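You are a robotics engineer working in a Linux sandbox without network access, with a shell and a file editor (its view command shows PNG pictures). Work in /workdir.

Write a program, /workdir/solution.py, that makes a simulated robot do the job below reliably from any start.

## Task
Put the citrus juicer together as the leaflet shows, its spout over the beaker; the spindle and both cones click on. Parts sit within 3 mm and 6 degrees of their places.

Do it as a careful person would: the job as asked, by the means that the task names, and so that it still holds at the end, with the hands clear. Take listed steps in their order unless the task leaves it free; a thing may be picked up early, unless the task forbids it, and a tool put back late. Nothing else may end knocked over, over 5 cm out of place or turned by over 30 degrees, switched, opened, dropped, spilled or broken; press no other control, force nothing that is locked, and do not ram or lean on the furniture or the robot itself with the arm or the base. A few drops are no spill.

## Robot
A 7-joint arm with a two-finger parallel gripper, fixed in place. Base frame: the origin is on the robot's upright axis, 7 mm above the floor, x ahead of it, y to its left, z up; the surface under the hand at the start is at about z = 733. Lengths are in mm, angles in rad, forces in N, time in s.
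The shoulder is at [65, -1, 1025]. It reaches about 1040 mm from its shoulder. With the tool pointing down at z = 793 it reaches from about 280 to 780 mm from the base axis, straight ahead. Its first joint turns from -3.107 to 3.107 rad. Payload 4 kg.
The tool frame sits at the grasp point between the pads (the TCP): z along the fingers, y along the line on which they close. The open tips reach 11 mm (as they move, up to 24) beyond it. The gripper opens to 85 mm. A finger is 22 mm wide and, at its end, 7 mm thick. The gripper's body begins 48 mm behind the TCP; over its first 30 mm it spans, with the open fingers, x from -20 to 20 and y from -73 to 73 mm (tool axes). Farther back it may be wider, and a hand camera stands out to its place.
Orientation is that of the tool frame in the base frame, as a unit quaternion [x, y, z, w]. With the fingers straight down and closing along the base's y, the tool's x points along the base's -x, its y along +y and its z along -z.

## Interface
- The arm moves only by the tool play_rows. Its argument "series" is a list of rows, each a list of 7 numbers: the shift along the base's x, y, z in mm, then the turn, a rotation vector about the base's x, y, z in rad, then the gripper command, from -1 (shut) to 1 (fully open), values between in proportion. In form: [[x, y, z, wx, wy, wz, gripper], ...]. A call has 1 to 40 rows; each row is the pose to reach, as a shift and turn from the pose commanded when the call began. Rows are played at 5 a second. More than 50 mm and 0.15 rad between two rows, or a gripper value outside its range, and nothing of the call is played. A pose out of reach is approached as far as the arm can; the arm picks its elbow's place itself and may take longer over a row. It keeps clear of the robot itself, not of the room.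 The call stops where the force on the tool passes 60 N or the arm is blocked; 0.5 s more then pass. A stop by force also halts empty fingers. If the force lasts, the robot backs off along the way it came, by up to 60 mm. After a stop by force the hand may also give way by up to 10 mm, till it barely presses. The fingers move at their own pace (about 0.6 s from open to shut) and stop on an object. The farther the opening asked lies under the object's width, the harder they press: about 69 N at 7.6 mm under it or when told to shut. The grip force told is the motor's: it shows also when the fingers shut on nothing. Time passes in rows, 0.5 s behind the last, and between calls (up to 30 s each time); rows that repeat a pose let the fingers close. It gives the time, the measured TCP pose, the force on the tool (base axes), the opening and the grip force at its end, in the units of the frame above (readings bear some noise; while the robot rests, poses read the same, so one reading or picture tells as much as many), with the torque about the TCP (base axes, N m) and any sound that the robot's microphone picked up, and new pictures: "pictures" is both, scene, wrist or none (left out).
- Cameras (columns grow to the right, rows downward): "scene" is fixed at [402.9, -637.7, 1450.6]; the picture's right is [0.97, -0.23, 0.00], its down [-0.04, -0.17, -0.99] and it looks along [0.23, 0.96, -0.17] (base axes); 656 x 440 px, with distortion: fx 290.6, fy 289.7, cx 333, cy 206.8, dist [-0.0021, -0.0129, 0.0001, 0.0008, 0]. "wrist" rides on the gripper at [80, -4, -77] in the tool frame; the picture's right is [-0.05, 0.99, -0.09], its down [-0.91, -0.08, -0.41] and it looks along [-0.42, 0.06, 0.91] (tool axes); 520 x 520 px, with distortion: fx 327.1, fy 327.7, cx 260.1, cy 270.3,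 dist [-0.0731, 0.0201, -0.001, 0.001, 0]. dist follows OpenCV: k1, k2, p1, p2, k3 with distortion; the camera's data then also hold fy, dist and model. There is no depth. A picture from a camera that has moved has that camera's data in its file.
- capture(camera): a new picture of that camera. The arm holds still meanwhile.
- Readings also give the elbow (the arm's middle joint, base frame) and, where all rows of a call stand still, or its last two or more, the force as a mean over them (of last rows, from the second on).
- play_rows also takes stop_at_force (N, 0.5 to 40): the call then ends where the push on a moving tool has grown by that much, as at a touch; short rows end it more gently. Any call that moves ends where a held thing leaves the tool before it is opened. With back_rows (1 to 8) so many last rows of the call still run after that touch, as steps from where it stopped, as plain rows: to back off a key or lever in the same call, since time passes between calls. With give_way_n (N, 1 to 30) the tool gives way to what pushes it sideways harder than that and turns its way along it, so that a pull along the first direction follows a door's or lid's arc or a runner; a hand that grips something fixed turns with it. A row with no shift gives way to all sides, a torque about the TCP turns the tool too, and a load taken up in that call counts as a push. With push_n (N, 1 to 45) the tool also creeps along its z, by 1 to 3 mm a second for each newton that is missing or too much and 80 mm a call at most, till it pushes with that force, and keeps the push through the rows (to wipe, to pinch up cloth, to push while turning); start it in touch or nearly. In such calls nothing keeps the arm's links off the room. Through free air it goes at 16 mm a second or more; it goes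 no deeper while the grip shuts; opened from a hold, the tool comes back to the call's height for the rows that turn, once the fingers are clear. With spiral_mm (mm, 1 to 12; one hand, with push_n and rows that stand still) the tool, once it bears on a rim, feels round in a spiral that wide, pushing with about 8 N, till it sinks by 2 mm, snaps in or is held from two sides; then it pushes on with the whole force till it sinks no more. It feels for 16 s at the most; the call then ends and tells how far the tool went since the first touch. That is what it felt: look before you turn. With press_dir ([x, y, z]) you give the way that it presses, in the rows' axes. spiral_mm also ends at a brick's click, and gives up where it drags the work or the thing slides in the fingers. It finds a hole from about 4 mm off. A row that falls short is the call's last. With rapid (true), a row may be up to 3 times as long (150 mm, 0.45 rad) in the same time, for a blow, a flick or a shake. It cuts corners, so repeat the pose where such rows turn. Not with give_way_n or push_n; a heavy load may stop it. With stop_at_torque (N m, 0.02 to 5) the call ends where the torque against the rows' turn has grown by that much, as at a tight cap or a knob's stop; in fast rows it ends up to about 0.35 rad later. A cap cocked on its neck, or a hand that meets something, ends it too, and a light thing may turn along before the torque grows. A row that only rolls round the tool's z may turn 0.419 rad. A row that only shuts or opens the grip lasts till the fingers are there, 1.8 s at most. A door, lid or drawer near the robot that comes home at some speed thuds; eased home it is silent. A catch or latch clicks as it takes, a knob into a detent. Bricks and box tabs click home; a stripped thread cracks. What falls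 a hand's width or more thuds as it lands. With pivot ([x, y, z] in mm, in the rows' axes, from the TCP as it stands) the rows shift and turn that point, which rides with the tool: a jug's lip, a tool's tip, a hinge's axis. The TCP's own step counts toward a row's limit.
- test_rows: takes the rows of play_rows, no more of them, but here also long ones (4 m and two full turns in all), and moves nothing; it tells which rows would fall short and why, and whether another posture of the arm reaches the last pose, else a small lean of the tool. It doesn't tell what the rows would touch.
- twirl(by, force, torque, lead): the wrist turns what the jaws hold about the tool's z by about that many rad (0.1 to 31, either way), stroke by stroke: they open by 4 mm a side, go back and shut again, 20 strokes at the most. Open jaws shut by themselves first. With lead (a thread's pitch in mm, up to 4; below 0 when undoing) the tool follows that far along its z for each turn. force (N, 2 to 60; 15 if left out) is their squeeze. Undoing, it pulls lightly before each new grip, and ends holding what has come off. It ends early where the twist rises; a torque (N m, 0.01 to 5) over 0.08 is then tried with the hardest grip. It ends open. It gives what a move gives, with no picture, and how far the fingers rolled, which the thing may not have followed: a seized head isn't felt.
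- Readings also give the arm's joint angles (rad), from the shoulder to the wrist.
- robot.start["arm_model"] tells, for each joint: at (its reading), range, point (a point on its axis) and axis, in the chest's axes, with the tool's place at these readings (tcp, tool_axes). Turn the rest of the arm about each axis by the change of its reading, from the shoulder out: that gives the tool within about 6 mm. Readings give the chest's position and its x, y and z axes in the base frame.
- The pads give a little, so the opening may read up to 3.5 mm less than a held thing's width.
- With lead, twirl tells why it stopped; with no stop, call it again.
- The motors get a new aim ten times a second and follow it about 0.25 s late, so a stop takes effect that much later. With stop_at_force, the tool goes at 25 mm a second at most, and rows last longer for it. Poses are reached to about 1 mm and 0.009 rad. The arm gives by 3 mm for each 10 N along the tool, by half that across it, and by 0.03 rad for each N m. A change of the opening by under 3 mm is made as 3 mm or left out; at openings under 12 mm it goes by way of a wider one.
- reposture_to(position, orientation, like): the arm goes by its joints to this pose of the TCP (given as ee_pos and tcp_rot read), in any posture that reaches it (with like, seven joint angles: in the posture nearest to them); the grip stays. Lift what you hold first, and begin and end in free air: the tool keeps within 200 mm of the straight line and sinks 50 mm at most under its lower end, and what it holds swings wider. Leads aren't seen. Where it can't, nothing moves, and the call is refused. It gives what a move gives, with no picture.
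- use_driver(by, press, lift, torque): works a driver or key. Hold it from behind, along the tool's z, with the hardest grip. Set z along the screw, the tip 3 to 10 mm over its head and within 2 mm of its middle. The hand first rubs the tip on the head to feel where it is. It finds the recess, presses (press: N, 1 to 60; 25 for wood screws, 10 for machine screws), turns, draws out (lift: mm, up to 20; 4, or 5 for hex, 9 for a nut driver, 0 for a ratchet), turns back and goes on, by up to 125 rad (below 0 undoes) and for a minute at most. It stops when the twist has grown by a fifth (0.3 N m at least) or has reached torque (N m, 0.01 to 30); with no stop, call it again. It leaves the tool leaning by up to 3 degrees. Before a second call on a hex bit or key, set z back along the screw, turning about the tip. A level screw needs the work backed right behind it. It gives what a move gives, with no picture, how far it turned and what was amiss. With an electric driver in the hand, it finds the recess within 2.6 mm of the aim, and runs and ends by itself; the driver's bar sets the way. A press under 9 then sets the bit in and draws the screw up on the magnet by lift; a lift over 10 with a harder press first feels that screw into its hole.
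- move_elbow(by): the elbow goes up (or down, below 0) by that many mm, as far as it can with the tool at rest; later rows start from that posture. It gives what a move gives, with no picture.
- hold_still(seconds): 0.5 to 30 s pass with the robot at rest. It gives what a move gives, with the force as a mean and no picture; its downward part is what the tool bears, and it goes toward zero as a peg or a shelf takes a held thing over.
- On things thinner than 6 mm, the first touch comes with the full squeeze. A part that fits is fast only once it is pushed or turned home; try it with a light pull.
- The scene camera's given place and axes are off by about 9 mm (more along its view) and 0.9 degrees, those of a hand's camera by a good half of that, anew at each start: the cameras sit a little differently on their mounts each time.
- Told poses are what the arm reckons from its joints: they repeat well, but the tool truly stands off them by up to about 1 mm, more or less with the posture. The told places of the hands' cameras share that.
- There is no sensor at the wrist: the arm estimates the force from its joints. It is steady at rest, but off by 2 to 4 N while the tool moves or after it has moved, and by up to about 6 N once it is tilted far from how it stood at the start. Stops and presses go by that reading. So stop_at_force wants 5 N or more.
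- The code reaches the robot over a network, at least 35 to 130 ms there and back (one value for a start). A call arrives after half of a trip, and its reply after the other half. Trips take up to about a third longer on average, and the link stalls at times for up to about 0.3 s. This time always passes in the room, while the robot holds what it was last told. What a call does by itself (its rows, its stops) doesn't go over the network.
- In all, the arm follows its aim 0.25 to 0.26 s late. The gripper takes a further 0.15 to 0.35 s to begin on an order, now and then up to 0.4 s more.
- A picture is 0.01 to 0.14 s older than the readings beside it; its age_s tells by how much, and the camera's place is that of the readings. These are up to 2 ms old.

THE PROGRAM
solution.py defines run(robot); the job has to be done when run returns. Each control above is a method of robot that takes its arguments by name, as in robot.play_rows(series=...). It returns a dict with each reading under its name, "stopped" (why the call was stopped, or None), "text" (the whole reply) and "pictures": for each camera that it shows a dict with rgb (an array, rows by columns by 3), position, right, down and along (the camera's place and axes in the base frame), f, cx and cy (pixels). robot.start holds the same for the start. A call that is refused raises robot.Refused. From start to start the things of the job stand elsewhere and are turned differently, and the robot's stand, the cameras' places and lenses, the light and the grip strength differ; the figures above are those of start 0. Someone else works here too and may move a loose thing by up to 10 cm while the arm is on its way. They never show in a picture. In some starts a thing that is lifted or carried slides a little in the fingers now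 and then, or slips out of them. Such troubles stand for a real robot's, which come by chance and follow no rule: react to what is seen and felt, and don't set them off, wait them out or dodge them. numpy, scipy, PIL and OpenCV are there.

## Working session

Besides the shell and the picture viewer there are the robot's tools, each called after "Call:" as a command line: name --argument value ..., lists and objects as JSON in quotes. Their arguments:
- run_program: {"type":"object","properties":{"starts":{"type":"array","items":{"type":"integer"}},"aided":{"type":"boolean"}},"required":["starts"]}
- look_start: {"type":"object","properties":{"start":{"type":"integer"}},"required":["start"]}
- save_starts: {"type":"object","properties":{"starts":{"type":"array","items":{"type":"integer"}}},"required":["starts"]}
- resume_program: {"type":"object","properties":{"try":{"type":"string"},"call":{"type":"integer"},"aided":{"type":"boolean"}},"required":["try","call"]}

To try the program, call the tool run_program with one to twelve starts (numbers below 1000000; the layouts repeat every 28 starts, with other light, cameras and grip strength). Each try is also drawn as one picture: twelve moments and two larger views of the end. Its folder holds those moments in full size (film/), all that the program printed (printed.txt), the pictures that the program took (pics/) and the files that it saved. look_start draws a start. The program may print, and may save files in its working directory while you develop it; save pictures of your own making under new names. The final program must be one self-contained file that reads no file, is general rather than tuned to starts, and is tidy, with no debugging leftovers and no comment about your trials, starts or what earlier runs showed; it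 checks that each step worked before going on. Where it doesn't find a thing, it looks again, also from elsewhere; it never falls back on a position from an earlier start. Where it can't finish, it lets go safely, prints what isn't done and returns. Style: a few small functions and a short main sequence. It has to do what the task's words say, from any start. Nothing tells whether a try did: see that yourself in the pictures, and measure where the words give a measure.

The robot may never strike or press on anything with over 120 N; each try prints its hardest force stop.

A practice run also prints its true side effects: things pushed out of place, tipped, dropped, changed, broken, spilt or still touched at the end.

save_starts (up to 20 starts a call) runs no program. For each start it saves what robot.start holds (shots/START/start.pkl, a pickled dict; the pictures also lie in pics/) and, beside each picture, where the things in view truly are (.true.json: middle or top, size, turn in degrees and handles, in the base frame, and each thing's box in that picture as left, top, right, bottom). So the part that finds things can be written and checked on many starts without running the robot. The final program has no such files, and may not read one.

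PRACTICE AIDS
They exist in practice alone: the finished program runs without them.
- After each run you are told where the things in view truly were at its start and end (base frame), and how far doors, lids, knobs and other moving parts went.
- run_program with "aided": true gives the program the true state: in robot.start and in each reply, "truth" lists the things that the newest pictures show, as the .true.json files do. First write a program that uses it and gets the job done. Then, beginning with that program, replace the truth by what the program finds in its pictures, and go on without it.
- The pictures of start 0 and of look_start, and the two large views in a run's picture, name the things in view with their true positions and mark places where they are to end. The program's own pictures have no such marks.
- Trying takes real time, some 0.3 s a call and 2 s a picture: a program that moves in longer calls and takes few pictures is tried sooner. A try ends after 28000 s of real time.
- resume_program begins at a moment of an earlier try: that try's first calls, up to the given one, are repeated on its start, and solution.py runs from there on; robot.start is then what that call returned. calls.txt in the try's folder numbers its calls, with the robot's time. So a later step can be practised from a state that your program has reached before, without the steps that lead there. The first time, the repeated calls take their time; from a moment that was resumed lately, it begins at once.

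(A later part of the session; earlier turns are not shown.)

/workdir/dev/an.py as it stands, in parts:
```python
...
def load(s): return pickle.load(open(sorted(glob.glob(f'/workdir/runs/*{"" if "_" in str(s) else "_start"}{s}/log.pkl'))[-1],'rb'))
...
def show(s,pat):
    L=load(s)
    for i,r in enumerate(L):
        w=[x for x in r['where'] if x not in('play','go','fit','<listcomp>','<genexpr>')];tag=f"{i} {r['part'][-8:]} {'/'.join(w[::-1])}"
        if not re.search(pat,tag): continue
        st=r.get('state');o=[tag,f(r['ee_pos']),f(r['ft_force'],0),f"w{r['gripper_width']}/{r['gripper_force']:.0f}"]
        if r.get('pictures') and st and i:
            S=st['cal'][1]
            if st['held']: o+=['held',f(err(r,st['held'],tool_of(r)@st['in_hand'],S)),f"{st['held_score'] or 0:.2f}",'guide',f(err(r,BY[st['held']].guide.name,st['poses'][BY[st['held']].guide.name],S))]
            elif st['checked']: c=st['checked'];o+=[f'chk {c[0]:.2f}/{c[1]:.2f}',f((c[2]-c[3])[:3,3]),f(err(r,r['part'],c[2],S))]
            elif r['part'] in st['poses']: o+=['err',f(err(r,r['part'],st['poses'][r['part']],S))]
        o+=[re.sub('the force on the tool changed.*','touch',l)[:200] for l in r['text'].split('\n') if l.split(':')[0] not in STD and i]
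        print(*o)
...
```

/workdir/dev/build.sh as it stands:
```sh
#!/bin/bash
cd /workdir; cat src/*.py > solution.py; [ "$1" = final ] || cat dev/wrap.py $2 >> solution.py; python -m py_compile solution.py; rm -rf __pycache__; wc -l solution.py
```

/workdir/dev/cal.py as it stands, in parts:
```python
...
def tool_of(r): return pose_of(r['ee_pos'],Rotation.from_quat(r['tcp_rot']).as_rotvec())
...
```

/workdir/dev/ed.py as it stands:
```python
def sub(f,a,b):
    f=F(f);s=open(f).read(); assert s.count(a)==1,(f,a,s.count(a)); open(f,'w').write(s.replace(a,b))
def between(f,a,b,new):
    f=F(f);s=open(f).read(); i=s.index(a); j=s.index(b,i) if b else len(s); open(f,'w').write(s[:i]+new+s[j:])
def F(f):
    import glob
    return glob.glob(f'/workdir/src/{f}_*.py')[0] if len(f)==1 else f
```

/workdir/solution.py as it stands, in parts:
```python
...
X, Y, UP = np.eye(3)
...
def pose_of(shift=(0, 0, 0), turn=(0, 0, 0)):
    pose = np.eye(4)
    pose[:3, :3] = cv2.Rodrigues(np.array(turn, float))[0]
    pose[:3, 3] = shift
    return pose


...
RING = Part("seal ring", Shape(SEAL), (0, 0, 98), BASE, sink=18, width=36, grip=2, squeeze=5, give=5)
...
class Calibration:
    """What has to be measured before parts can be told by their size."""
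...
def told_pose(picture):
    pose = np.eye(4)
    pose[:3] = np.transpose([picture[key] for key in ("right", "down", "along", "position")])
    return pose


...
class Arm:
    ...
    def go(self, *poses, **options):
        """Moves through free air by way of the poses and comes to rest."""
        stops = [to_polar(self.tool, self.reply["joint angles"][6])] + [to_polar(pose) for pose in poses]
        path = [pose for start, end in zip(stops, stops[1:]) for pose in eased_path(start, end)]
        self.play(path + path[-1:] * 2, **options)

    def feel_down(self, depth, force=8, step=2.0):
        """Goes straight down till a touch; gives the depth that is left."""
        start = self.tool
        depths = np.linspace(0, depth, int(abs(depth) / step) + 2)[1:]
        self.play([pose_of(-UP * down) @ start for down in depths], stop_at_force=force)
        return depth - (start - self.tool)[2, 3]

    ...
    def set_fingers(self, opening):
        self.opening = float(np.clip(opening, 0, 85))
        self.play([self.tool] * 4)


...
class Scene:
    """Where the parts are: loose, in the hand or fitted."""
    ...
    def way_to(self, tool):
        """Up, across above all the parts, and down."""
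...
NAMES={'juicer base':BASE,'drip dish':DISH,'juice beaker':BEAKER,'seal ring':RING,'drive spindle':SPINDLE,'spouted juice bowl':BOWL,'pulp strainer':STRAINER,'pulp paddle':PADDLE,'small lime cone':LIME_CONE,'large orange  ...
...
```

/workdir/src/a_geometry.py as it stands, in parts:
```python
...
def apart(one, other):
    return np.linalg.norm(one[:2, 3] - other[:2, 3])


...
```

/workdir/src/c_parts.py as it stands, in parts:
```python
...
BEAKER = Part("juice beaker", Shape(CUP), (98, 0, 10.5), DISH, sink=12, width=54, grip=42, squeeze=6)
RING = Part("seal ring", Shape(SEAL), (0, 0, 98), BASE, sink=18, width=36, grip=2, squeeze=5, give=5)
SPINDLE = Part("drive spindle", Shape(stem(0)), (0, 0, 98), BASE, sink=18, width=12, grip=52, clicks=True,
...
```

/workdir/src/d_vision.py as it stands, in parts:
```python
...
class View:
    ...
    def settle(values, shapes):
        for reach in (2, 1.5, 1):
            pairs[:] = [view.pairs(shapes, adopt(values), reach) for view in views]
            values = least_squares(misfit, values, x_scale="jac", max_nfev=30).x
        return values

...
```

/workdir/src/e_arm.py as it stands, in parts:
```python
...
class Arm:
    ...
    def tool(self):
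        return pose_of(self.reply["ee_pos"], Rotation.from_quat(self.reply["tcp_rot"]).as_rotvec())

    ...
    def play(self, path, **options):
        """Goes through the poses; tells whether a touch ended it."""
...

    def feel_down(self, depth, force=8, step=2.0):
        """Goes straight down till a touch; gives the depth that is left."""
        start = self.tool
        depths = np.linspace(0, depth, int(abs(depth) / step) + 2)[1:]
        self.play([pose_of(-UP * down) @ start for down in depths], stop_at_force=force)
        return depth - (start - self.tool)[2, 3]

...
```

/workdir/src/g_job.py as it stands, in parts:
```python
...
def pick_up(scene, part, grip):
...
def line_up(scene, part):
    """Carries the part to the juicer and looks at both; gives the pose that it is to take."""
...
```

Call:
run_program --starts '[141,148,153,154,152,163]' --aided true

```text
start 141: the program ran to its end; ended at 835 s after 176 calls; force stops 0; side effects: none; picture: runs/013_start141/film.png
truly, at the start (base frame, mm): juicer base middle [462.0, 567.0, 792.0], turned 94.0 degrees; drip dish middle [600.0, 311.0, 739.0], turned 38.0 degrees; juice beaker middle [457.0, 243.0, 765.0], turned 97.0 degrees; seal ring middle [409.0, 339.0, 735.0], turned 127.0 degrees; spouted juice bowl middle [221.0, 582.0, 761.0], turned 83.0 degrees; pulp strainer middle [215.0, 409.0, 744.0], turned -34.0 degrees; pulp paddle middle [702.0, 244.0, 738.0], turned -21.0 degrees; dust cover middle [772.0, 519.0, 776.0], turned -122.0 degrees; drive spindle middle [488.0, 328.0, 778.0], turned 160.0 degrees; small lime cone middle [768.0, 313.0, 753.0], turned 132.0 degrees; large orange cone middle [607.0, 423.0, 760.0], turned -116.0 degrees; pizza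 box inner wall middle [-76.0, 507.0, 732.0], turned to 0.0 degrees (shut 90.0, open 0.0); pizza box wall top middle [-102.0, 513.0, 732.0], turned to -0.0 degrees (shut 90.0, open 0.0); pizza box front wall middle [-129.0, 520.0, 732.0], turned to -0.0 degrees (shut 90.0, open 0.0); pizza box left front ear middle [-154.0, 413.0, 732.0], turned to -0.0 degrees (shut 90.0, open 0.0); pizza box right front ear middle [-100.0, 627.0, 732.0], turned to -0.0 degrees (shut 90.0, open 0.0)
truly, at the end (base frame, mm): juicer base middle [461.0, 567.0, 792.0], turned 94.0 degrees; drip dish middle [525.0, 572.0, 746.0], turned 65.0 degrees; juice beaker middle [525.0, 570.0, 777.0], turned 87.0 degrees; seal ring middle [391.0, 525.0, 848.0], turned 140.0 degrees; spouted juice bowl middle [221.0, 582.0, 761.0], turned 83.0 degrees; pulp strainer middle [215.0, 409.0, 744.0], turned -34.0 degrees; pulp paddle middle [702.0, 244.0, 738.0], turned -21.0 degrees; dust cover middle [772.0, 519.0, 776.0], turned -122.0 degrees; drive spindle middle [488.0, 328.0, 778.0], turned 160.0 degrees; small lime cone middle [768.0, 313.0, 753.0], turned 132.0 degrees; large orange cone middle [607.0, 423.0, 760.0], turned -116.0 degrees; pizza box left front ear middle [-154.0, 413.0, 732.0], turned to -0.0 degrees (shut 90.0, open 0.0); pizza box inner wall middle [-76.0, 507.0, 732.0], turned to 0.0 degrees (shut 90.0, open 0.0); pizza box wall top middle [-102.0, 513.0, 732.0], turned to -0.0 degrees (shut 90.0, open 0.0); pizza box front wall middle [-129.0, 520.0, 732.0], turned to -0.0 degrees (shut 90.0, open 0.0)
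truly, parts that move: pizza box inner wall turns from 90 (shut) to 0 (open) degrees: 0 at the start, 0 to 0 on the way, 0 at the end; pizza box wall top turns from 90 (shut) to 0 (open) degrees: -0 at the start, -0 to -0 on the way, -0 at the end; pizza box front wall turns from 90 (shut) to 0 (open) degrees: -0 at the start, -0 to -0 on the way, -0 at the end; pizza box left front ear turns from 90 (shut) to 0 (open) degrees: -0 at the start, -0 to -0 on the way, -0 at the end; pizza box right front ear turns from 90 (shut) to 0 (open) degrees: -0 at the start, -0 to -0 on the way, -0 at the end
Fitting the seal ring: stopped in row 4: the held thing left the tool; the commanded pose is now the measured one
Fitting the seal ring: the seal ring is not in the fingers
Fitting the seal ring: the seal ring is nowhere to be seen
Fitting the seal ring: the seal ring is nowhere to be seen
Fitting the seal ring: the seal ring is nowhere to be seen
Fitting the seal ring: the seal ring is nowhere to be seen
Stopped: the seal ring could not be fitted. Not fitted: seal ring, drive spindle, juice bowl, pulp strainer, pulp paddle, lime cone, orange cone, dust cover.
calls 175 real 1031 cpu 403

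start 148: the program ran to its end; ended at 872 s after 325 calls; force stops 0; side effects: juicer cover is still touched; picture: runs/013_start148/film.png
truly, at the start (base frame, mm): juicer base middle [421.0, -252.0, 794.0], turned -86.0 degrees; drip dish middle [362.0, -159.0, 741.0], turned 162.0 degrees; juice beaker middle [614.0, -258.0, 767.0], turned -146.0 degrees; seal ring middle [286.0, -254.0, 738.0], turned 146.0 degrees; spouted juice bowl middle [480.0, -91.0, 763.0], turned -9.0 degrees; pulp strainer middle [324.0, 56.0, 747.0], turned 36.0 degrees; pulp paddle middle [527.0, -370.0, 740.0], turned -33.0 degrees; dust cover middle [575.0, -530.0, 778.0], turned 56.0 degrees; drive spindle middle [388.0, -392.0, 780.0], turned -71.0 degrees; small lime cone middle [297.0, -510.0, 755.0], turned 139.0 degrees; large orange cone middle [441.0, -589.0, 762.0], turned 110.0 degrees; spindle block middle [388.0, -392.0, 748.0], turned -123.0 degrees
truly, at the end (base frame, mm): juicer base middle [421.0, -252.0, 794.0], turned -86.0 degrees; drip dish middle [359.0, -258.0, 749.0], turned -84.0 degrees; juice beaker middle [359.0, -260.0, 779.0], turned -124.0 degrees; spouted juice bowl middle [445.0, -251.0, 866.0], turned -86.0 degrees; pulp strainer middle [461.0, -250.0, 887.0], turned 22.0 degrees; pulp paddle middle [461.0, -250.0, 887.0], turned -86.0 degrees; dust cover middle [190.0, 53.0, 783.0], turned 40.0 degrees; large orange cone middle [461.0, -250.0, 924.0], turned 104.0 degrees; spindle block middle [388.0, -392.0, 748.0], turned -123.0 degrees; juicer leaflet middle [773.0, -229.0, 866.0], turned -90.0 degrees
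truly, parts that move: pizza box inner wall turns from 90 (shut) to 0 (open) degrees: 0 at the start, 0 to 0 on the way, 0 at the end; pizza box right front ear turns from 90 (shut) to 0 (open) degrees: -0 at the start, -0 to -0 on the way, -0 at the end; pizza box wall top turns from 90 (shut) to 0 (open) degrees: -0 at the start, -0 to -0 on the way, -0 at the end; pizza box front wall turns from 90 (shut) to 0 (open) degrees: -0 at the start, -0 to -0 on the way, -0 at the end; pizza box left side turns from 90 (shut) to 0 (open) degrees: 0 at the start, 0 to 0 on the way, 0 at the end; pizza box left front ear turns from 90 (shut) to 0 (open) degrees: -0 at the start, -0 to -0 on the way, -0 at the end; pizza box left back ear turns from 90 (shut) to 0 (open) degrees: 0 at the start, 0 to 0 on the way, 0 at the end
Fitting the juice beaker: the juice beaker is not where it was
Fitting the drive spindle: stopped in row 5: the held thing left the tool; the commanded pose is now the measured one
Fitting the dust cover: the dust cover is not in its seat
Fitting the dust cover: the dust cover is not in the fingers
Fitting the dust cover: the fingers missed the dust cover
Fitting the dust cover: the fingers missed the dust cover
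Fitting the dust cover: the dust cover is not where it was
Fitting the dust cover: the fingers missed the dust cover
Stopped: the dust cover could not be fitted. Not fitted: dust cover.
calls 326 real 930 cpu 144

start 153: the program ran to its end; ended at 382 s after 101 calls; force stops 0; side effects: none; picture: runs/013_start153/film.png
truly, at the start (base frame, mm): juicer base middle [604.0, 296.0, 796.0], turned -154.0 degrees; drip dish middle [291.0, 321.0, 747.0], turned -57.0 degrees; juice beaker middle [525.0, 7.0, 771.0], turned 128.0 degrees; seal ring middle [392.0, 314.0, 744.0], turned 137.0 degrees; spouted juice bowl middle [733.0, 119.0, 767.0], turned -163.0 degrees; pulp strainer middle [208.0, 463.0, 752.0], turned 103.0 degrees; pulp paddle middle [521.0, 135.0, 746.0], turned 122.0 degrees; dust cover middle [406.0, 562.0, 781.0], turned -60.0 degrees; drive spindle middle [401.0, 183.0, 783.0], turned 133.0 degrees; small lime cone middle [436.0, 432.0, 760.0], turned -153.0 degrees; large orange cone middle [525.0, 484.0, 766.0], turned -119.0 degrees; spindle block middle [401.0, 183.0, 753.0], turned -64.0 degrees
truly, at the end (base frame, mm): juicer base middle [604.0, 296.0, 796.0], turned -154.0 degrees; drip dish middle [529.0, 396.0, 747.0], turned 52.0 degrees; juice beaker middle [525.0, 7.0, 771.0], turned 128.0 degrees; seal ring middle [392.0, 314.0, 744.0], turned 137.0 degrees; spouted juice bowl middle [733.0, 119.0, 767.0], turned -163.0 degrees; pulp strainer middle [208.0, 463.0, 752.0], turned 103.0 degrees; pulp paddle middle [521.0, 135.0, 746.0], turned 122.0 degrees; dust cover middle [406.0, 562.0, 781.0], turned -60.0 degrees; drive spindle middle [401.0, 183.0, 783.0], turned 133.0 degrees; small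 lime cone middle [436.0, 432.0, 760.0], turned -153.0 degrees; large orange cone middle [525.0, 484.0, 766.0], turned -119.0 degrees; juicer leaflet middle [738.0, 474.0, 872.0], turned -59.0 degrees; spindle block middle [401.0, 183.0, 753.0], turned -64.0 degrees
truly, parts that move: pizza box left front ear turns from 90 (shut) to 0 (open) degrees: -0 at the start, -0 to -0 on the way, -0 at the end; pizza box inner wall turns from 90 (shut) to 0 (open) degrees: 0 at the start, 0 to 0 on the way, 0 at the end; pizza box wall top turns from 90 (shut) to 0 (open) degrees: -0 at the start, -0 to -0 on the way, -0 at the end
Fitting the drip dish: the drip dish is not in the fingers
Fitting the drip dish: the drip dish is not in the fingers
Fitting the drip dish: the drip dish is not in the fingers
Fitting the drip dish: the drip dish is not in the fingers
Fitting the drip dish: the drip dish is not in the fingers
Fitting the drip dish: the drip dish is not where it was
Stopped: the drip dish could not be fitted. Not fitted: drip dish, juice beaker, seal ring, drive spindle, juice bowl, pulp strainer, pulp paddle, lime cone, orange cone, dust cover.
calls 102 real 477 cpu 146

start 154: the program ran to its end; ended at 860 s after 169 calls; force stops 0; side effects: none; picture: runs/013_start154/film.png
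truly, at the start (base frame, mm): juicer base middle [629.0, 182.0, 804.0], turned -52.0 degrees; drip dish middle [406.0, 123.0, 750.0], turned 106.0 degrees; juice beaker middle [539.0, -91.0, 777.0], turned 122.0 degrees; seal ring middle [807.0, 201.0, 747.0], turned -4.0 degrees; spouted juice bowl middle [600.0, 403.0, 773.0], turned 168.0 degrees; pulp strainer middle [394.0, 271.0, 755.0], turned -153.0 degrees; pulp paddle middle [710.0, 73.0, 749.0], turned 117.0 degrees; dust cover middle [814.0, -131.0, 787.0], turned -53.0 degrees; drive spindle middle [606.0, -184.0, 790.0], turned 42.0 degrees; small lime cone middle [757.0, 137.0, 764.0], turned 56.0 degrees; large orange cone middle [662.0, 37.0, 771.0], turned 163.0 degrees; spindle block middle [606.0, -184.0, 756.0], turned -74.0 degrees
truly, at the end (base frame, mm): juicer base middle [629.0, 182.0, 804.0], turned -52.0 degrees; drip dish middle [578.0, 142.0, 758.0], turned 54.0 degrees; juice beaker middle [578.0, 143.0, 789.0], turned 159.0 degrees; seal ring middle [690.0, 187.0, 852.0], turned -42.0 degrees; spouted juice bowl middle [600.0, 403.0, 773.0], turned 168.0 degrees; pulp strainer middle [394.0, 271.0, 755.0], turned -153.0 degrees; pulp paddle middle [710.0, 73.0, 749.0], turned 117.0 degrees; dust cover middle [814.0, -131.0, 787.0], turned -53.0 degrees; drive spindle middle [606.0, -184.0, 790.0], turned 42.0 degrees; small lime cone middle [756.0, 131.0, 764.0], turned 55.0 degrees; large orange cone middle [662.0, 37.0, 771.0], turned 163.0 degrees; pizza box left front ear middle [183.0, 512.0, 743.0], turned to -0.0 degrees (shut 90.0, open 0.0); pizza box inner wall middle [304.0, 524.0, 743.0], turned to 0.0 degrees (shut 90.0, open 0.0); pizza box wall top middle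 [290.0, 547.0, 743.0], turned to -0.0 degrees (shut 90.0, open 0.0); pizza box front wall middle [276.0, 571.0, 743.0], turned to -0.0 degrees (shut 90.0, open 0.0)
truly, parts that move: pizza box inner wall turns from 90 (shut) to 0 (open) degrees: 0 at the start, 0 to 0 on the way, 0 at the end; pizza box left front ear turns from 90 (shut) to 0 (open) degrees: -0 at the start, -0 to -0 on the way, -0 at the end; pizza box wall top turns from 90 (shut) to 0 (open) degrees: -0 at the start, -0 to -0 on the way, -0 at the end; pizza box front wall turns from 90 (shut) to 0 (open) degrees: -0 at the start, -0 to -0 on the way, -0 at the end; pizza box left side turns from 90 (shut) to 0 (open) degrees: 0 at the start, 0 to 0 on the way, 0 at the end; pizza box left back ear turns from 90 (shut) to 0 (open) degrees: 0 at the start, 0 to 0 on the way, 0 at the end; pizza box right front ear turns from 90 (shut) to 0 (open) degrees: -0 at the start, -0 to -0 on the way, -0 at the end
Fitting the seal ring: the seal ring is not in the fingers
Fitting the seal ring: the seal ring is not in the fingers
Fitting the seal ring: the seal ring is nowhere to be seen
Fitting the seal ring: the seal ring is nowhere to be seen
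Fitting the seal ring: the seal ring is nowhere to be seen
Fitting the seal ring: the seal ring is nowhere to be seen
Stopped: the seal ring could not be fitted. Not fitted: seal ring, drive spindle, juice bowl, pulp strainer, pulp paddle, lime cone, orange cone, dust cover.
calls 170 real 1109 cpu 458

start 152: the program ran to its end; ended at 421 s after 131 calls; force stops 0; side effects: none; picture: runs/013_start152/film.png
truly, at the start (base frame, mm): juicer base middle [425.0, 454.0, 806.0], turned -11.0 degrees; drip dish middle [426.0, 603.0, 755.0], turned 154.0 degrees; juice beaker middle [260.0, 282.0, 781.0], turned -98.0 degrees; seal ring middle [571.0, 233.0, 752.0], turned -32.0 degrees; spouted juice bowl middle [750.0, 483.0, 776.0], turned 54.0 degrees; pulp strainer middle [107.0, 373.0, 760.0], turned 54.0 degrees; pulp paddle middle [357.0, 270.0, 754.0], turned -86.0 degrees; dust cover middle [208.0, 550.0, 791.0], turned 39.0 degrees; drive spindle middle [574.0, 352.0, 793.0], turned 112.0 degrees; small lime cone middle [532.0, 573.0, 768.0], turned 106.0 degrees; large orange cone middle [693.0, 224.0, 775.0], turned 148.0 degrees
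truly, at the end (base frame, mm): juicer base middle [425.0, 454.0, 806.0], turned -11.0 degrees; drip dish middle [413.0, 393.0, 762.0], turned -118.0 degrees; juice beaker middle [413.0, 393.0, 792.0], turned -79.0 degrees; seal ring middle [549.0, 232.0, 752.0], turned -129.0 degrees; spouted juice bowl middle [750.0, 483.0, 776.0], turned 54.0 degrees; pulp strainer middle [107.0, 373.0, 760.0], turned 54.0 degrees; pulp paddle middle [357.0, 270.0, 754.0], turned -86.0 degrees; dust cover middle [208.0, 550.0, 791.0], turned 39.0 degrees; small lime cone middle [532.0, 573.0, 768.0], turned 106.0 degrees; spindle block middle [574.0, 352.0, 761.0], turned -46.0 degrees; juicer leaflet middle [493.0, 754.0, 880.0], turned -9.0 degrees
truly, parts that move: pizza box inner wall turns from 90 (shut) to 0 (open) degrees: 0 at the start, 0 to 0 on the way, 0 at the end; pizza box wall top turns from 90 (shut) to 0 (open) degrees: -0 at the start, -0 to -0 on the way, -0 at the end; pizza box front wall turns from 90 (shut) to 0 (open) degrees: -0 at the start, -0 to -0 on the way, -0 at the end; pizza box right front ear turns from 90 (shut) to 0 (open) degrees: -0 at the start, -0 to -0 on the way, -0 at the end; pizza box left front ear turns from 90 (shut) to 0 (open) degrees: -0 at the start, -0 to -0 on the way, -0 at the end
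Fitting the seal ring: the seal ring is not in the fingers
Fitting the seal ring: the seal ring is not in the fingers
Fitting the seal ring: the seal ring is not in the fingers
Fitting the seal ring: the seal ring is not in the fingers
Fitting the seal ring: the seal ring is not in the fingers
Fitting the seal ring: the seal ring is not in the fingers
Stopped: the seal ring could not be fitted. Not fitted: seal ring, drive spindle, juice bowl, pulp strainer, pulp paddle, lime cone, orange cone, dust cover.
calls 131 real 484 cpu 114

start 163: the program ran to its end; ended at 750 s after 208 calls; force stops 0; side effects: none; picture: runs/013_start163/film.png
truly, at the start (base frame, mm): juicer base middle [261.0, 511.0, 797.0], turned 6.0 degrees; drip dish middle [252.0, 662.0, 747.0], turned -114.0 degrees; juice beaker middle [346.0, 691.0, 772.0], turned -94.0 degrees; seal ring middle [297.0, 374.0, 744.0], turned -153.0 degrees; spouted juice bowl middle [67.0, 576.0, 768.0], turned -16.0 degrees; pulp strainer middle [83.0, 382.0, 752.0], turned 85.0 degrees; pulp paddle middle [440.0, 461.0, 746.0], turned -100.0 degrees; dust cover middle [581.0, 610.0, 782.0], turned 135.0 degrees; drive spindle middle [363.0, 364.0, 784.0], turned 92.0 degrees; small lime cone middle [435.0, 628.0, 760.0], turned -115.0 degrees; large orange cone middle [588.0, 470.0, 767.0], turned -111.0 degrees; spindle block middle [363.0, 364.0, 753.0], turned 23.0 degrees; pizza box inner wall middle [-186.0, 423.0, 741.0], turned to 0.0 degrees (shut 90.0, open 0.0); pizza box wall top middle [-213.0, 420.0, 741.0], turned to -0.0 degrees (shut 90.0, open 0.0); pizza box front wall middle [-240.0, 416.0, 741.0], turned to -0.0 degrees (shut 90.0, open 0.0); pizza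 box left front ear middle [-225.0, 307.0, 741.0], turned to -0.0 degrees (shut 90.0, open 0.0)
truly, at the end (base frame, mm): juicer base middle [261.0, 512.0, 797.0], turned 6.0 degrees; drip dish middle [267.0, 451.0, 754.0], turned 28.0 degrees; juice beaker middle [265.0, 454.0, 783.0], turned -89.0 degrees; seal ring middle [260.0, 548.0, 853.0], turned -170.0 degrees; spouted juice bowl middle [67.0, 576.0, 768.0], turned -16.0 degrees; pulp strainer middle [83.0, 382.0, 752.0], turned 85.0 degrees; pulp paddle middle [440.0, 461.0, 746.0], turned -100.0 degrees; dust cover middle [581.0, 610.0, 782.0], turned 135.0 degrees; drive spindle middle [363.0, 364.0, 784.0], turned 92.0 degrees; small lime cone middle [435.0, 628.0, 760.0], turned -115.0 degrees; large orange cone middle [588.0, 470.0, 767.0], turned -111.0 degrees; spindle block middle [363.0, 364.0, 753.0], turned 23.0 degrees
truly, parts that move: pizza box inner wall turns from 90 (shut) to 0 (open) degrees: 0 at the start, 0 to 0 on the way, 0 at the end; pizza box wall top turns from 90 (shut) to 0 (open) degrees: -0 at the start, -0 to -0 on the way, -0 at the end; pizza box front wall turns from 90 (shut) to 0 (open) degrees: -0 at the start, -0 to -0 on the way, -0 at the end; pizza box left front ear turns from 90 (shut) to 0 (open) degrees: -0 at the start, -0 to -0 on the way, -0 at the end; pizza box right front ear turns from 90 (shut) to 0 (open) degrees: -0 at the start, -0 to -0 on the way, -0 at the end
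Fitting the seal ring: the seal ring is not in the fingers
Fitting the seal ring: the seal ring is not in the fingers
Fitting the seal ring: the seal ring is not in the fingers
Fitting the seal ring: the seal ring does not go in
Fitting the seal ring: the seal ring is nowhere to be seen
Fitting the seal ring: the seal ring is nowhere to be seen
Stopped: the seal ring could not be fitted. Not fitted: seal ring, drive spindle, juice bowl, pulp strainer, pulp paddle, lime cone, orange cone, dust cover.
calls 209 real 952 cpu 305
```

```bash
cd /workdir/dev; python an.py 141,154 'eal ring (pick_up/(look|set)|line_up|lower|free)' | cut -c1-230 | head -30;  python an.py 152 'eal ring (pick_up/set|line_up)' | cut -c1-200 | head -5; python an.py 163 'eal ring (line_up|lower.*(feel|look))' | cut -c1-200 | head -14; python an.py 141,154,152,163 'eal ring (line_up|lower)' 6 200; python -c "
import cv2;cv2.imwrite('m.png',cv2.imread('m.png')[:600])"
```

```text
# 141
# 154
# 152
# 163Traceback (most recent call last):
  File "/workdir/dev/an.py", line 37, in <module>
    if len(sys.argv)>3: sheet([im for s in sys.argv[1].split(',') for im in pics(s,sys.argv[2],int(sys.argv[4]))],int(sys.argv[3]))
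                        ~~~~~^^^^^^^^^^^^^^^^^^^^^^^^^^^^^^^^^^^^^^^^^^^^^^^^^^^^^^^^^^^^^^^^^^^^^^^^^^^^^^^^^^^^^^^^^^^^^^^^^^^^^^
  File "/workdir/dev/cal.py", line 23, in sheet
    cv2.imwrite('/workdir/dev/'+f,np.vstack([np.hstack(out[i:i+n]) for i in range(0,len(out),n)])[:,:,::-1])
                                  ~~~~~~~~~^^^^^^^^^^^^^^^^^^^^^^^^^^^^^^^^^^^^^^^^^^^^^^^^^^^^^^
    return _nx.concatenate(arrs, 0, dtype=dtype, casting=casting)
           ~~~~~~~~~~~~~~~^^^^^^^^^^^^^^^^^^^^^^^^^^^^^^^^^^^^^^^
ValueError: need at least one array to concatenate
```

View /workdir/dev/m.png

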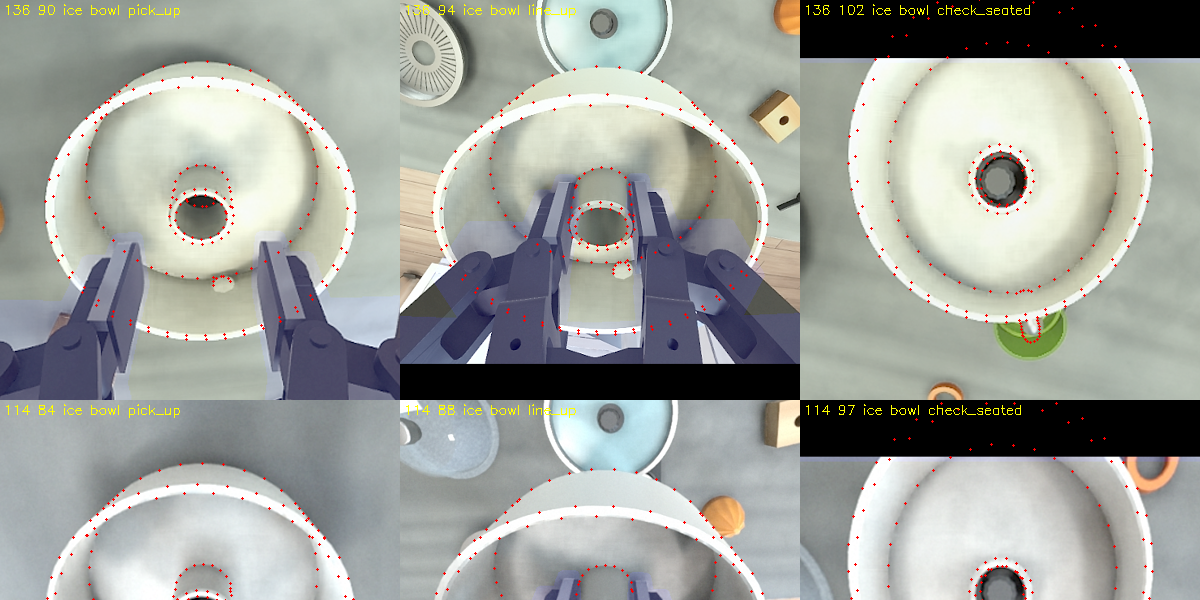

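```bash
cd /workdir/dev && sed -i "s/('play','go','fit',/('play','go','fit','fit_patiently',/" an.py; python an.py 141,154 'eal ring (pick_up/(set)|line_up|lower|free)' | cut -c1-230 | head -30;  python an.py 152 'eal ring (pick_up/set|line_up)' | cut -c1-200 | head -5; python an.py 163 'eal ring (line_up|lower.*(feel|look))' | cut -c1-200 | head -14; python an.py 141,154,152,163 'eal ring (line_up|lower)' 6 200; python -c "
import cv2;cv2.imwrite('m.png',cv2.imread('m.png')[:600])"
```

```text
# 141
61 eal ring pick_up/set_fingers [407.4 338.4 753.6] [0 -0 1] w34.8/1 stopped in row 4: the held thing left the tool; the commanded pose is now the measured one
62 eal ring free_hand/let_go/set_fingers [407.4 338.4 753.7] [0 -0 0] w51.5/0
63 eal ring free_hand/let_go [407.5 337.9 918.6] [1 -0 -0] w51.5/0
73 eal ring pick_up/set_fingers [407.7 339.4 754.7] [0 0 2] w33.5/2
74 eal ring line_up/look [390.2 523.1 903.8] [0 -0 1] w33.2/0 err [-141.5 121.5 -113.6 0.0 26.0 0.0]
75 eal ring free_hand/let_go/set_fingers [390.2 523.1 903.8] [0 -0 0] w49.2/0
76 eal ring free_hand/let_go [390.2 523.1 918.5] [0 1 0] w49.2/0
99 eal ring free_hand/let_go/set_fingers [14.8 346.0 1090.0] [-1 0 -1] w85.2/0
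100 eal ring free_hand/let_go [14.9 346.0 1090.1] [-1 -0 -1] w85.2/0
121 eal ring free_hand/let_go/set_fingers [15.1 346.2 1089.1] [-1 0 -0] w85.2/0
122 eal ring free_hand/let_go [15.1 346.2 1089.1] [-1 0 0] w85.2/0
146 eal ring free_hand/let_go/set_fingers [14.8 345.8 1089.8] [-1 -1 1] w85.2/0
147 eal ring free_hand/let_go [14.8 345.8 1089.8] [-1 -1 1] w85.2/0
171 eal ring free_hand/let_go/set_fingers [15.0 346.0 1089.6] [0 -1 -0] w85.2/0
172 eal ring free_hand/let_go [15.0 346.0 1089.7] [0 -1 -0] w85.2/0
# 154
61 eal ring pick_up/set_fingers [805.0 195.4 769.2] [0 1 -1] w34.0/0
62 eal ring line_up/look [606.6 188.5 918.7] [-0 1 -0] w34.0/0 err [45.1 -18.4 -0.9 0.0 0.0 0.0]
63 eal ring free_hand/let_go/set_fingers [606.7 188.5 918.7] [-0 1 -0] w50.0/0
64 eal ring free_hand/let_go [606.4 188.7 929.9] [1 1 -0] w50.0/0
74 eal ring pick_up/set_fingers [767.2 160.5 767.4] [0 1 0] w32.8/2
75 eal ring line_up/look [602.7 187.6 917.1] [0 1 -0] w32.3/0 err [70.6 39.5 -105.9 0.0 0.0 0.0]
76 eal ring free_hand/let_go/set_fingers [602.6 187.5 917.0] [0 0 -1] w48.4/0
77 eal ring free_hand/let_go [602.6 187.5 930.7] [-0 0 -0] w48.4/0
103 eal ring free_hand/let_go/set_fingers [212.5 320.0 1102.6] [-0 1 -0] w85.3/0
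104 eal ring free_hand/let_go [212.5 320.0 1102.6] [-0 1 -0] w85.3/0
124 eal ring free_hand/let_go/set_fingers [212.7 320.4 1103.5] [0 0 -0] w85.3/0
125 eal ring free_hand/let_go [212.7 320.4 1103.5] [0 0 -0] w85.3/0
145 eal ring free_hand/let_go/set_fingers [212.5 319.5 1102.7] [0 1 -1] w85.3/0
# 152
60 eal ring pick_up/set_fingers [570.7 231.9 771.2] [-0 1 0] w33.2/0
61 eal ring line_up/look [399.9 450.8 915.0] [0 1 -2] w31.2/0 err [-7.7 6.0 -0.3 0.0 0.0 0.0]
73 eal ring pick_up/set_fingers [570.6 241.5 771.9] [-0 0 0] w32.0/0
74 eal ring line_up/look [398.8 451.4 915.4] [-0 0 1] w32.0/0 err [24.5 -28.7 -0.3 0.0 0.0 0.0]
# 163
63 eal ring line_up/look [236.8 501.8 903.6] [-0 -0 0] w30.8/0 err [-0.2 -8.8 -1.0 0.0 0.0 0.0]
76 eal ring line_up/look [236.8 502.6 904.0] [1 0 0] w30.8/0 err [14.7 -8.2 -1.0 0.0 0.0 0.0] heard: thud
89 eal ring line_up/look [236.5 502.4 904.0] [1 0 -1] w30.8/0 err [-4.3 4.5 -1.0 0.0 180.0 0.0]
102 eal ring line_up/look [237.8 502.1 903.3] [1 1 1] w31.1/1 held [-1.1 0.1 -1.1 1.0 180.0 0.0] 0.54 guide [0.5 0.4 -1.0 0.0 0.0 -0.4]
104 eal ring lower_into_seat/feel_down [258.6 548.0 892.4] [-0 -1 0] w31.1/0
106 eal ring lower_into_seat/feel_down [258.1 549.0 874.5] [0 -0 1] w31.7/1 stopped in row 19: touch
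107 eal ring lower_into_seat/feel_down [258.0 548.9 874.3] [0 -0 2] w31.7/1 stopped in row 6: touch
108 eal ring lower_into_seat/look [257.5 548.3 874.7] [2 0 1] w31.1/0 held [-0.5 -2.2 -1.2 0.2 151.0 0.0] 0.26 guide [0.5 0.4 -1.0 0.0 0.0 -0.4]
110 eal ring lower_into_seat/feel_down [258.4 550.1 874.2] [0 -0 0] w31.1/1 stopped in row 7: touch
111 eal ring lower_into_seat/feel_down [258.5 550.1 873.9] [0 1 -0] w31.7/1 stopped in row 7: touch
112 eal ring lower_into_seat/look [258.0 549.6 874.3] [2 0 -1] w31.1/1 held [0.9 -1.8 0.5 0.3 151.0 0.0] 0.34 guide [0.5 0.4 -1.0 0.0 0.0 -0.4]
114 eal ring lower_into_seat/feel_down [257.8 547.9 874.1] [0 1 0] w31.1/0 stopped in row 7: touch
115 eal ring lower_into_seat/feel_down [257.5 547.7 874.2] [0 -0 -0] w31.1/1 stopped in row 6: touch
```

View /workdir/dev/m.png

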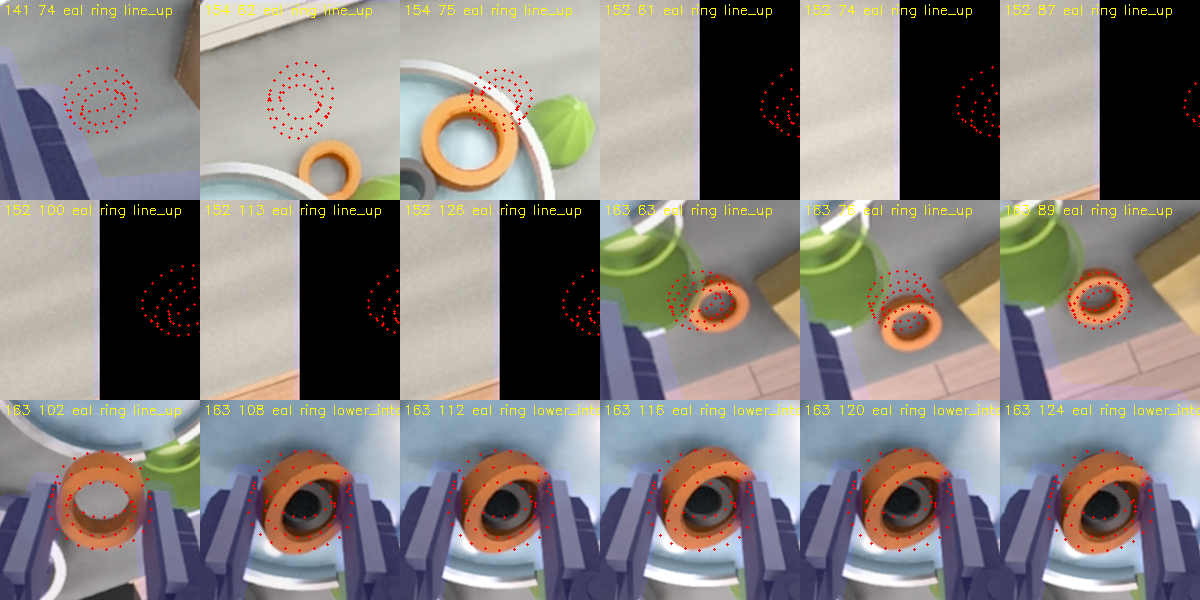

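```bash
cd /workdir/dev && python an.py 148 'eal ring (pick_up/(set)|line_up|lower|find_on_j)' | cut -c1-200; cat > res.py <<'E'
"""python res.py TRY CALL body.py : builds solution.py that restores the scene at that call and runs body(scene, arm, robot)."""
from an import *
import os
L=load(sys.argv[1]);st=L[int(sys.argv[2])]['state'];st={k:st[k] for k in('poses','held','in_hand','cal','fitted')}
st['camera']=np.linalg.inv(tool_of(L[0]))@told_pose(L[0]['pictures']['wrist']);st['opening']=([r['kw']['series'][-1][-1] for r in L[1:int(sys.argv[2])+1] if 'series' in r['kw']][-1]+1)*42.5
st['taken_at']=([None]+[tool_of(r) for r in L[:int(sys.argv[2])+1] if r['where'][1:3]==['set_fingers','pick_up']])[-1]
open('/tmp/res_tail.py','w').write(f'''
_st=pickle.loads({pickle.dumps(st)!r})
def T(arm,name): return [(t['centre'],t['yaw'],t['tilt']) for t in arm.reply.get('truth',[]) if name in t['name']]
def _run(robot):
    arm=Arm.__new__(Arm);arm.robot,arm.reply,arm.opening,arm.clicked,arm.camera=robot,robot.start,_st['opening'],False,_st['camera']
    scene=Scene(arm);B={{p.name:p for p in NAMES.values()}}
    scene.calibration=Calibration(*_st['cal']);scene.poses={{B[n]:q for n,q in _st['poses'].items()}};scene.fitted=[B[n] for n in _st['fitted']]
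    scene.held,scene.in_hand,scene.taken_at=B.get(_st['held']),_st['in_hand'],_st['taken_at']
    body(scene,arm,robot)
'''+open(sys.argv[3]).read())
os.system('./build.sh dev /tmp/res_tail.py')
E
cat > b1.py <<'E'
def body(scene,arm,robot):
    part=RING
    pose=scene.poses.pop(RING)
    def rep(tag):
        arm.go(arm.tool,pictures='wrist');print(tag,arm.reply['ee_pos'],arm.reply['ft_force'],arm.width,arm.reply['gripper_force'],T(arm,'ring'))
    arm.set_fingers(0);ih=np.linalg.inv(arm.tool)@pose;rep('shut')
    seat=scene.seat(RING);tool=pose_of((seat-pose)[:3,3])@arm.tool;print('seat',seat[:3,3])
    arm.go(*scene.way_to(pose_of(UP*26)@tool));rep('over')
    arm.feel_down(30,step=1.5);rep('down')
    arm.go(pose_of(UP*1)@arm.tool)
    for w in (24,30,34,38,44):
        try: arm.set_fingers(w)
        except Trouble as t: print(t)
        rep(w)
E
python res.py 013_start163 100 b1.py
```

```text
# 148
69 eal ring pick_up/set_fingers [283.3 -253.4 758.6] [2 -1 2] w32.5/2
70 eal ring line_up/look [418.9 -219.0 904.8] [-1 -2 1] w32.5/2 held [-0.8 -0.0 -0.6 0.7 0.0 0.0] 0.57 guide [0.2 0.4 -1.0 0.0 0.0 -0.2]
71 eal ring lower_into_seat [458.6 -249.6 906.0] [0 -1 0] w32.5/2
72 eal ring lower_into_seat/feel_down [458.7 -248.8 886.7] [1 -2 2] w32.5/2
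73 eal ring lower_into_seat [459.2 -249.3 890.3] [0 -3 1] w32.5/2
74 eal ring lower_into_seat/feel_down [459.4 -249.3 873.8] [-0 -2 1] w32.5/2 stopped in row 14: touch
75 eal ring lower_into_seat/feel_down [459.2 -248.7 866.3] [0 -1 1] w34.5/11 stopped in row 9: touch
76 eal ring lower_into_seat/feel_down [458.2 -248.6 860.3] [-1 1 2] w37.5/32 stopped in row 8: touch
79 eal ring find_on_juicer/look_round/look_down/look [465.3 -202.0 961.6] [1 -0 0] w85.2/0 err [-0.9 0.9 -2.1 0.1 0.0 0.0]
80 eal ring find_on_juicer/look_round/look_down/straighten [465.4 -202.0 961.5] [0 0 0] w85.2/0
81 eal ring find_on_juicer/look_round/look_down/look [380.6 -195.1 962.2] [0 -1 2] w85.2/0 err [-0.8 0.9 -2.1 0.1 0.0 0.0]
82 eal ring find_on_juicer/look_round/look_down/straighten [380.7 -195.0 962.1] [1 -1 2] w85.2/0
83 eal ring find_on_juicer/look_round/look_down/look [424.5 -269.1 962.2] [-0 1 2] w85.2/0 chk 0.77/0.78 [0.4 0.8 -0.7] [-0.2 0.2 -1.4 0.2 0.0 0.0]
1014 solution.py
```

Call:
resume_program --try "013_start163" --call 100 --aided true

```text
start 163: the program ran to its end; ended at 383 s after 17 calls; force stops 0; side effects: the hand isn't clear of juicer base; picture: runs/014_start163/film.png
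truly, at the start (base frame, mm): juicer base middle [261.0, 511.0, 797.0], turned 6.0 degrees; drip dish middle [252.0, 662.0, 747.0], turned -114.0 degrees; juice beaker middle [346.0, 691.0, 772.0], turned -94.0 degrees; seal ring middle [297.0, 374.0, 744.0], turned -153.0 degrees; spouted juice bowl middle [67.0, 576.0, 768.0], turned -16.0 degrees; pulp strainer middle [83.0, 382.0, 752.0], turned 85.0 degrees; pulp paddle middle [440.0, 461.0, 746.0], turned -100.0 degrees; dust cover middle [581.0, 610.0, 782.0], turned 135.0 degrees; drive spindle middle [363.0, 364.0, 784.0], turned 92.0 degrees; small lime cone middle [435.0, 628.0, 760.0], turned -115.0 degrees; large orange cone middle [588.0, 470.0, 767.0], turned -111.0 degrees; spindle block middle [363.0, 364.0, 753.0], turned 23.0 degrees; pizza box inner wall middle [-186.0, 423.0, 741.0], turned to 0.0 degrees (shut 90.0, open 0.0); pizza box wall top middle [-213.0, 420.0, 741.0], turned to -0.0 degrees (shut 90.0, open 0.0); pizza box front wall middle [-240.0, 416.0, 741.0], turned to -0.0 degrees (shut 90.0, open 0.0); pizza box left front ear middle [-225.0, 307.0, 741.0], turned to -0.0 degrees (shut 90.0, open 0.0)
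truly, at the end (base frame, mm): juicer base middle [261.0, 511.0, 797.0], turned 6.0 degrees; drip dish middle [267.0, 451.0, 754.0], turned 28.0 degrees; juice beaker middle [266.0, 453.0, 783.0], turned -89.0 degrees; seal ring middle [257.0, 547.0, 853.0], turned 112.0 degrees; spouted juice bowl middle [67.0, 576.0, 768.0], turned -16.0 degrees; pulp strainer middle [83.0, 382.0, 752.0], turned 85.0 degrees; dust cover middle [581.0, 610.0, 782.0], turned 135.0 degrees; drive spindle middle [363.0, 364.0, 784.0], turned 92.0 degrees; small lime cone middle [435.0, 628.0, 760.0], turned -115.0 degrees; spindle block middle [363.0, 364.0, 753.0], turned 23.0 degrees; juicer leaflet middle [234.0, 855.0, 872.0], turned 10.0 degrees
truly, parts that move: pizza box inner wall turns from 90 (shut) to 0 (open) degrees: 0 at the start, 0 to 0 on the way, 0 at the end; pizza box wall top turns from 90 (shut) to 0 (open) degrees: -0 at the start, -0 to -0 on the way, -0 at the end; pizza box front wall turns from 90 (shut) to 0 (open) degrees: -0 at the start, -0 to -0 on the way, -0 at the end; pizza box left front ear turns from 90 (shut) to 0 (open) degrees: -0 at the start, -0 to -0 on the way, -0 at the end
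shut [302.7, 359.2, 763.6] [1.5, 1.0, 2.1] 17.6 24.8 [([303.0, 360.0, 744.0], 107.0, 180)]
seat [258.19245404 548.32205546 835.98762809]
over [258.6, 547.7, 887.2] [0.1, 1.9, 0.2] 17.6 24.8 [([258.0, 548.0, 868.0], 107.0, 180)]
down [259.0, 548.4, 879.0] [0.1, 0.4, 0.2] 17.6 24.3 [([259.0, 549.0, 860.0], 107.0, 180)]
24 [258.1, 548.1, 879.9] [1.5, 0.2, -0.6] 25.2 2.4 [([258.0, 548.0, 860.0], 107.0, 180)]
30 [258.1, 548.1, 879.9] [1.5, 0.4, -0.7] 30.4 0.4 [([258.0, 548.0, 860.0], 107.0, 179)]
34 [258.1, 548.1, 879.9] [1.3, 1.3, -0.6] 34.0 0.1 [([257.0, 547.0, 853.0], 112.0, 154)]
38 [258.1, 548.1, 879.9] [1.4, 1.4, -0.5] 38.3 0.1 [([257.0, 547.0, 853.0], 112.0, 154)]
44 [258.1, 548.1, 879.9] [1.4, 1.3, -0.5] 44.5 0.1 [([257.0, 547.0, 853.0], 112.0, 154)]
calls 18 real 25 cpu 1
```

```bash
cd /workdir/dev && python - <<'E'
from ed import *
sub('c','grip=2, squeeze=5, give=5)','grip=2, give=18)')
sub('e','''    def feel_down(''','''    def settle(self, tool):
        """Corrects a small miss till the tool stands close to the pose."""
        for _ in range(6):
            if apart(tool, self.tool) > 0.3:
                self.play([tool] * 3)

    def feel_down(''')
E
cat > b1.py <<'E'
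def body(scene,arm,robot):
    part=RING;home=scene.poses[RING].copy();grip=np.linalg.inv(home)@arm.tool;S=scene.scale
    def fingers(w):
        with suppress(Trouble): arm.set_fingers(w)
    def truth():
        arm.go(arm.tool,pictures='wrist');return T(arm,'ring')[0]
    for strat in STRATS:
        out=[]
        for off in OFFS:
            try:
                pick_up(scene,part,grip);seat=line_up(scene,part);tool=seat@np.linalg.inv(scene.in_hand)@pose_of((*off,0))
                arm.go(*scene.way_to(pose_of(UP*(18*S+4))@tool));arm.feel_down(10,step=1)
                tool[2,3]=arm.tool[2,3]+0.3;arm.settle(tool);e=(np.linalg.inv(tool)@arm.tool)[:2,3]+off
                if strat==0: fingers(56)
                else:
                    fingers(36*S-strat)
                    for _ in range(3):
                        with suppress(Trouble): arm.feel_down(arm.tool[2,3]-tool[2,3]+22,step=1.5)
                    fingers(56)
                c,_,t=truth();t=min(t,180-t);out.append(f'({e[0]:.1f},{e[1]:.1f}):{c[2]-seat[2,3]-6:.0f}/{t}')
                scene.held=None
                arm.go(pose_of(np.array(c)-UP*6-home[:3,3])@home@grip);fingers(0);arm.feel_down(-30,force=15)
                arm.go(*scene.way_to(pose_of(UP*6)@home@grip));arm.feel_down(6);fingers(56)
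                c,_,t=truth();scene.poses[RING]=pose_of((np.array(c)-home[:3,3])*(1,1,0))@home
            except Trouble as t: print(strat,out,t);return
        print(strat,*out)
STRATS=(0,2,5);OFFS=[(0,0),(.7,0),(-.7,0),(0,.7),(0,-.7),(1.4,0),(-1.4,0),(0,1.4),(0,-1.4)]
E
python res.py 013_start163 100 b1.py
```

```text
1033 solution.py
```

Call:
resume_program --try "013_start163" --call 100 --aided true

```text
start 163: the program ran to its end; ended at 386 s after 12 calls; force stops 0; side effects: juicer seal is still touched; picture: runs/015_start163/film.png
truly, at the start (base frame, mm): juicer base middle [261.0, 511.0, 797.0], turned 6.0 degrees; drip dish middle [252.0, 662.0, 747.0], turned -114.0 degrees; juice beaker middle [346.0, 691.0, 772.0], turned -94.0 degrees; seal ring middle [297.0, 374.0, 744.0], turned -153.0 degrees; spouted juice bowl middle [67.0, 576.0, 768.0], turned -16.0 degrees; pulp strainer middle [83.0, 382.0, 752.0], turned 85.0 degrees; pulp paddle middle [440.0, 461.0, 746.0], turned -100.0 degrees; dust cover middle [581.0, 610.0, 782.0], turned 135.0 degrees; drive spindle middle [363.0, 364.0, 784.0], turned 92.0 degrees; small lime cone middle [435.0, 628.0, 760.0], turned -115.0 degrees; large orange cone middle [588.0, 470.0, 767.0], turned -111.0 degrees; spindle block middle [363.0, 364.0, 753.0], turned 23.0 degrees; pizza box inner wall middle [-186.0, 423.0, 741.0], turned to 0.0 degrees (shut 90.0, open 0.0); pizza box wall top middle [-213.0, 420.0, 741.0], turned to -0.0 degrees (shut 90.0, open 0.0); pizza box front wall middle [-240.0, 416.0, 741.0], turned to -0.0 degrees (shut 90.0, open 0.0); pizza box left front ear middle [-225.0, 307.0, 741.0], turned to -0.0 degrees (shut 90.0, open 0.0)
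truly, at the end (base frame, mm): juicer base middle [254.0, 518.0, 797.0], turned -2.0 degrees; drip dish middle [253.0, 457.0, 754.0], turned 21.0 degrees; juice beaker middle [255.0, 458.0, 783.0], turned -95.0 degrees; seal ring middle [257.0, 560.0, 854.0], turned 174.0 degrees; spouted juice bowl middle [67.0, 576.0, 768.0], turned -16.0 degrees; pulp strainer middle [83.0, 382.0, 752.0], turned 85.0 degrees; dust cover middle [581.0, 610.0, 782.0], turned 135.0 degrees; drive spindle middle [363.0, 364.0, 784.0], turned 92.0 degrees; small lime cone middle [435.0, 628.0, 760.0], turned -115.0 degrees; spindle block middle [363.0, 364.0, 753.0], turned 23.0 degrees; juicer leaflet middle [234.0, 855.0, 872.0], turned 10.0 degrees
truly, parts that move: pizza box inner wall turns from 90 (shut) to 0 (open) degrees: 0 at the start, 0 to 0 on the way, 0 at the end; pizza box wall top turns from 90 (shut) to 0 (open) degrees: -0 at the start, -0 to -0 on the way, -0 at the end; pizza box front wall turns from 90 (shut) to 0 (open) degrees: -0 at the start, -0 to -0 on the way, -0 at the end; pizza box left front ear turns from 90 (shut) to 0 (open) degrees: -0 at the start, -0 to -0 on the way, -0 at the end
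0 ['(0.3,0.0):11/37'] stopped in row 4: the held thing left the tool; the commanded pose is now the measured one
calls 13 real 25 cpu 1
```

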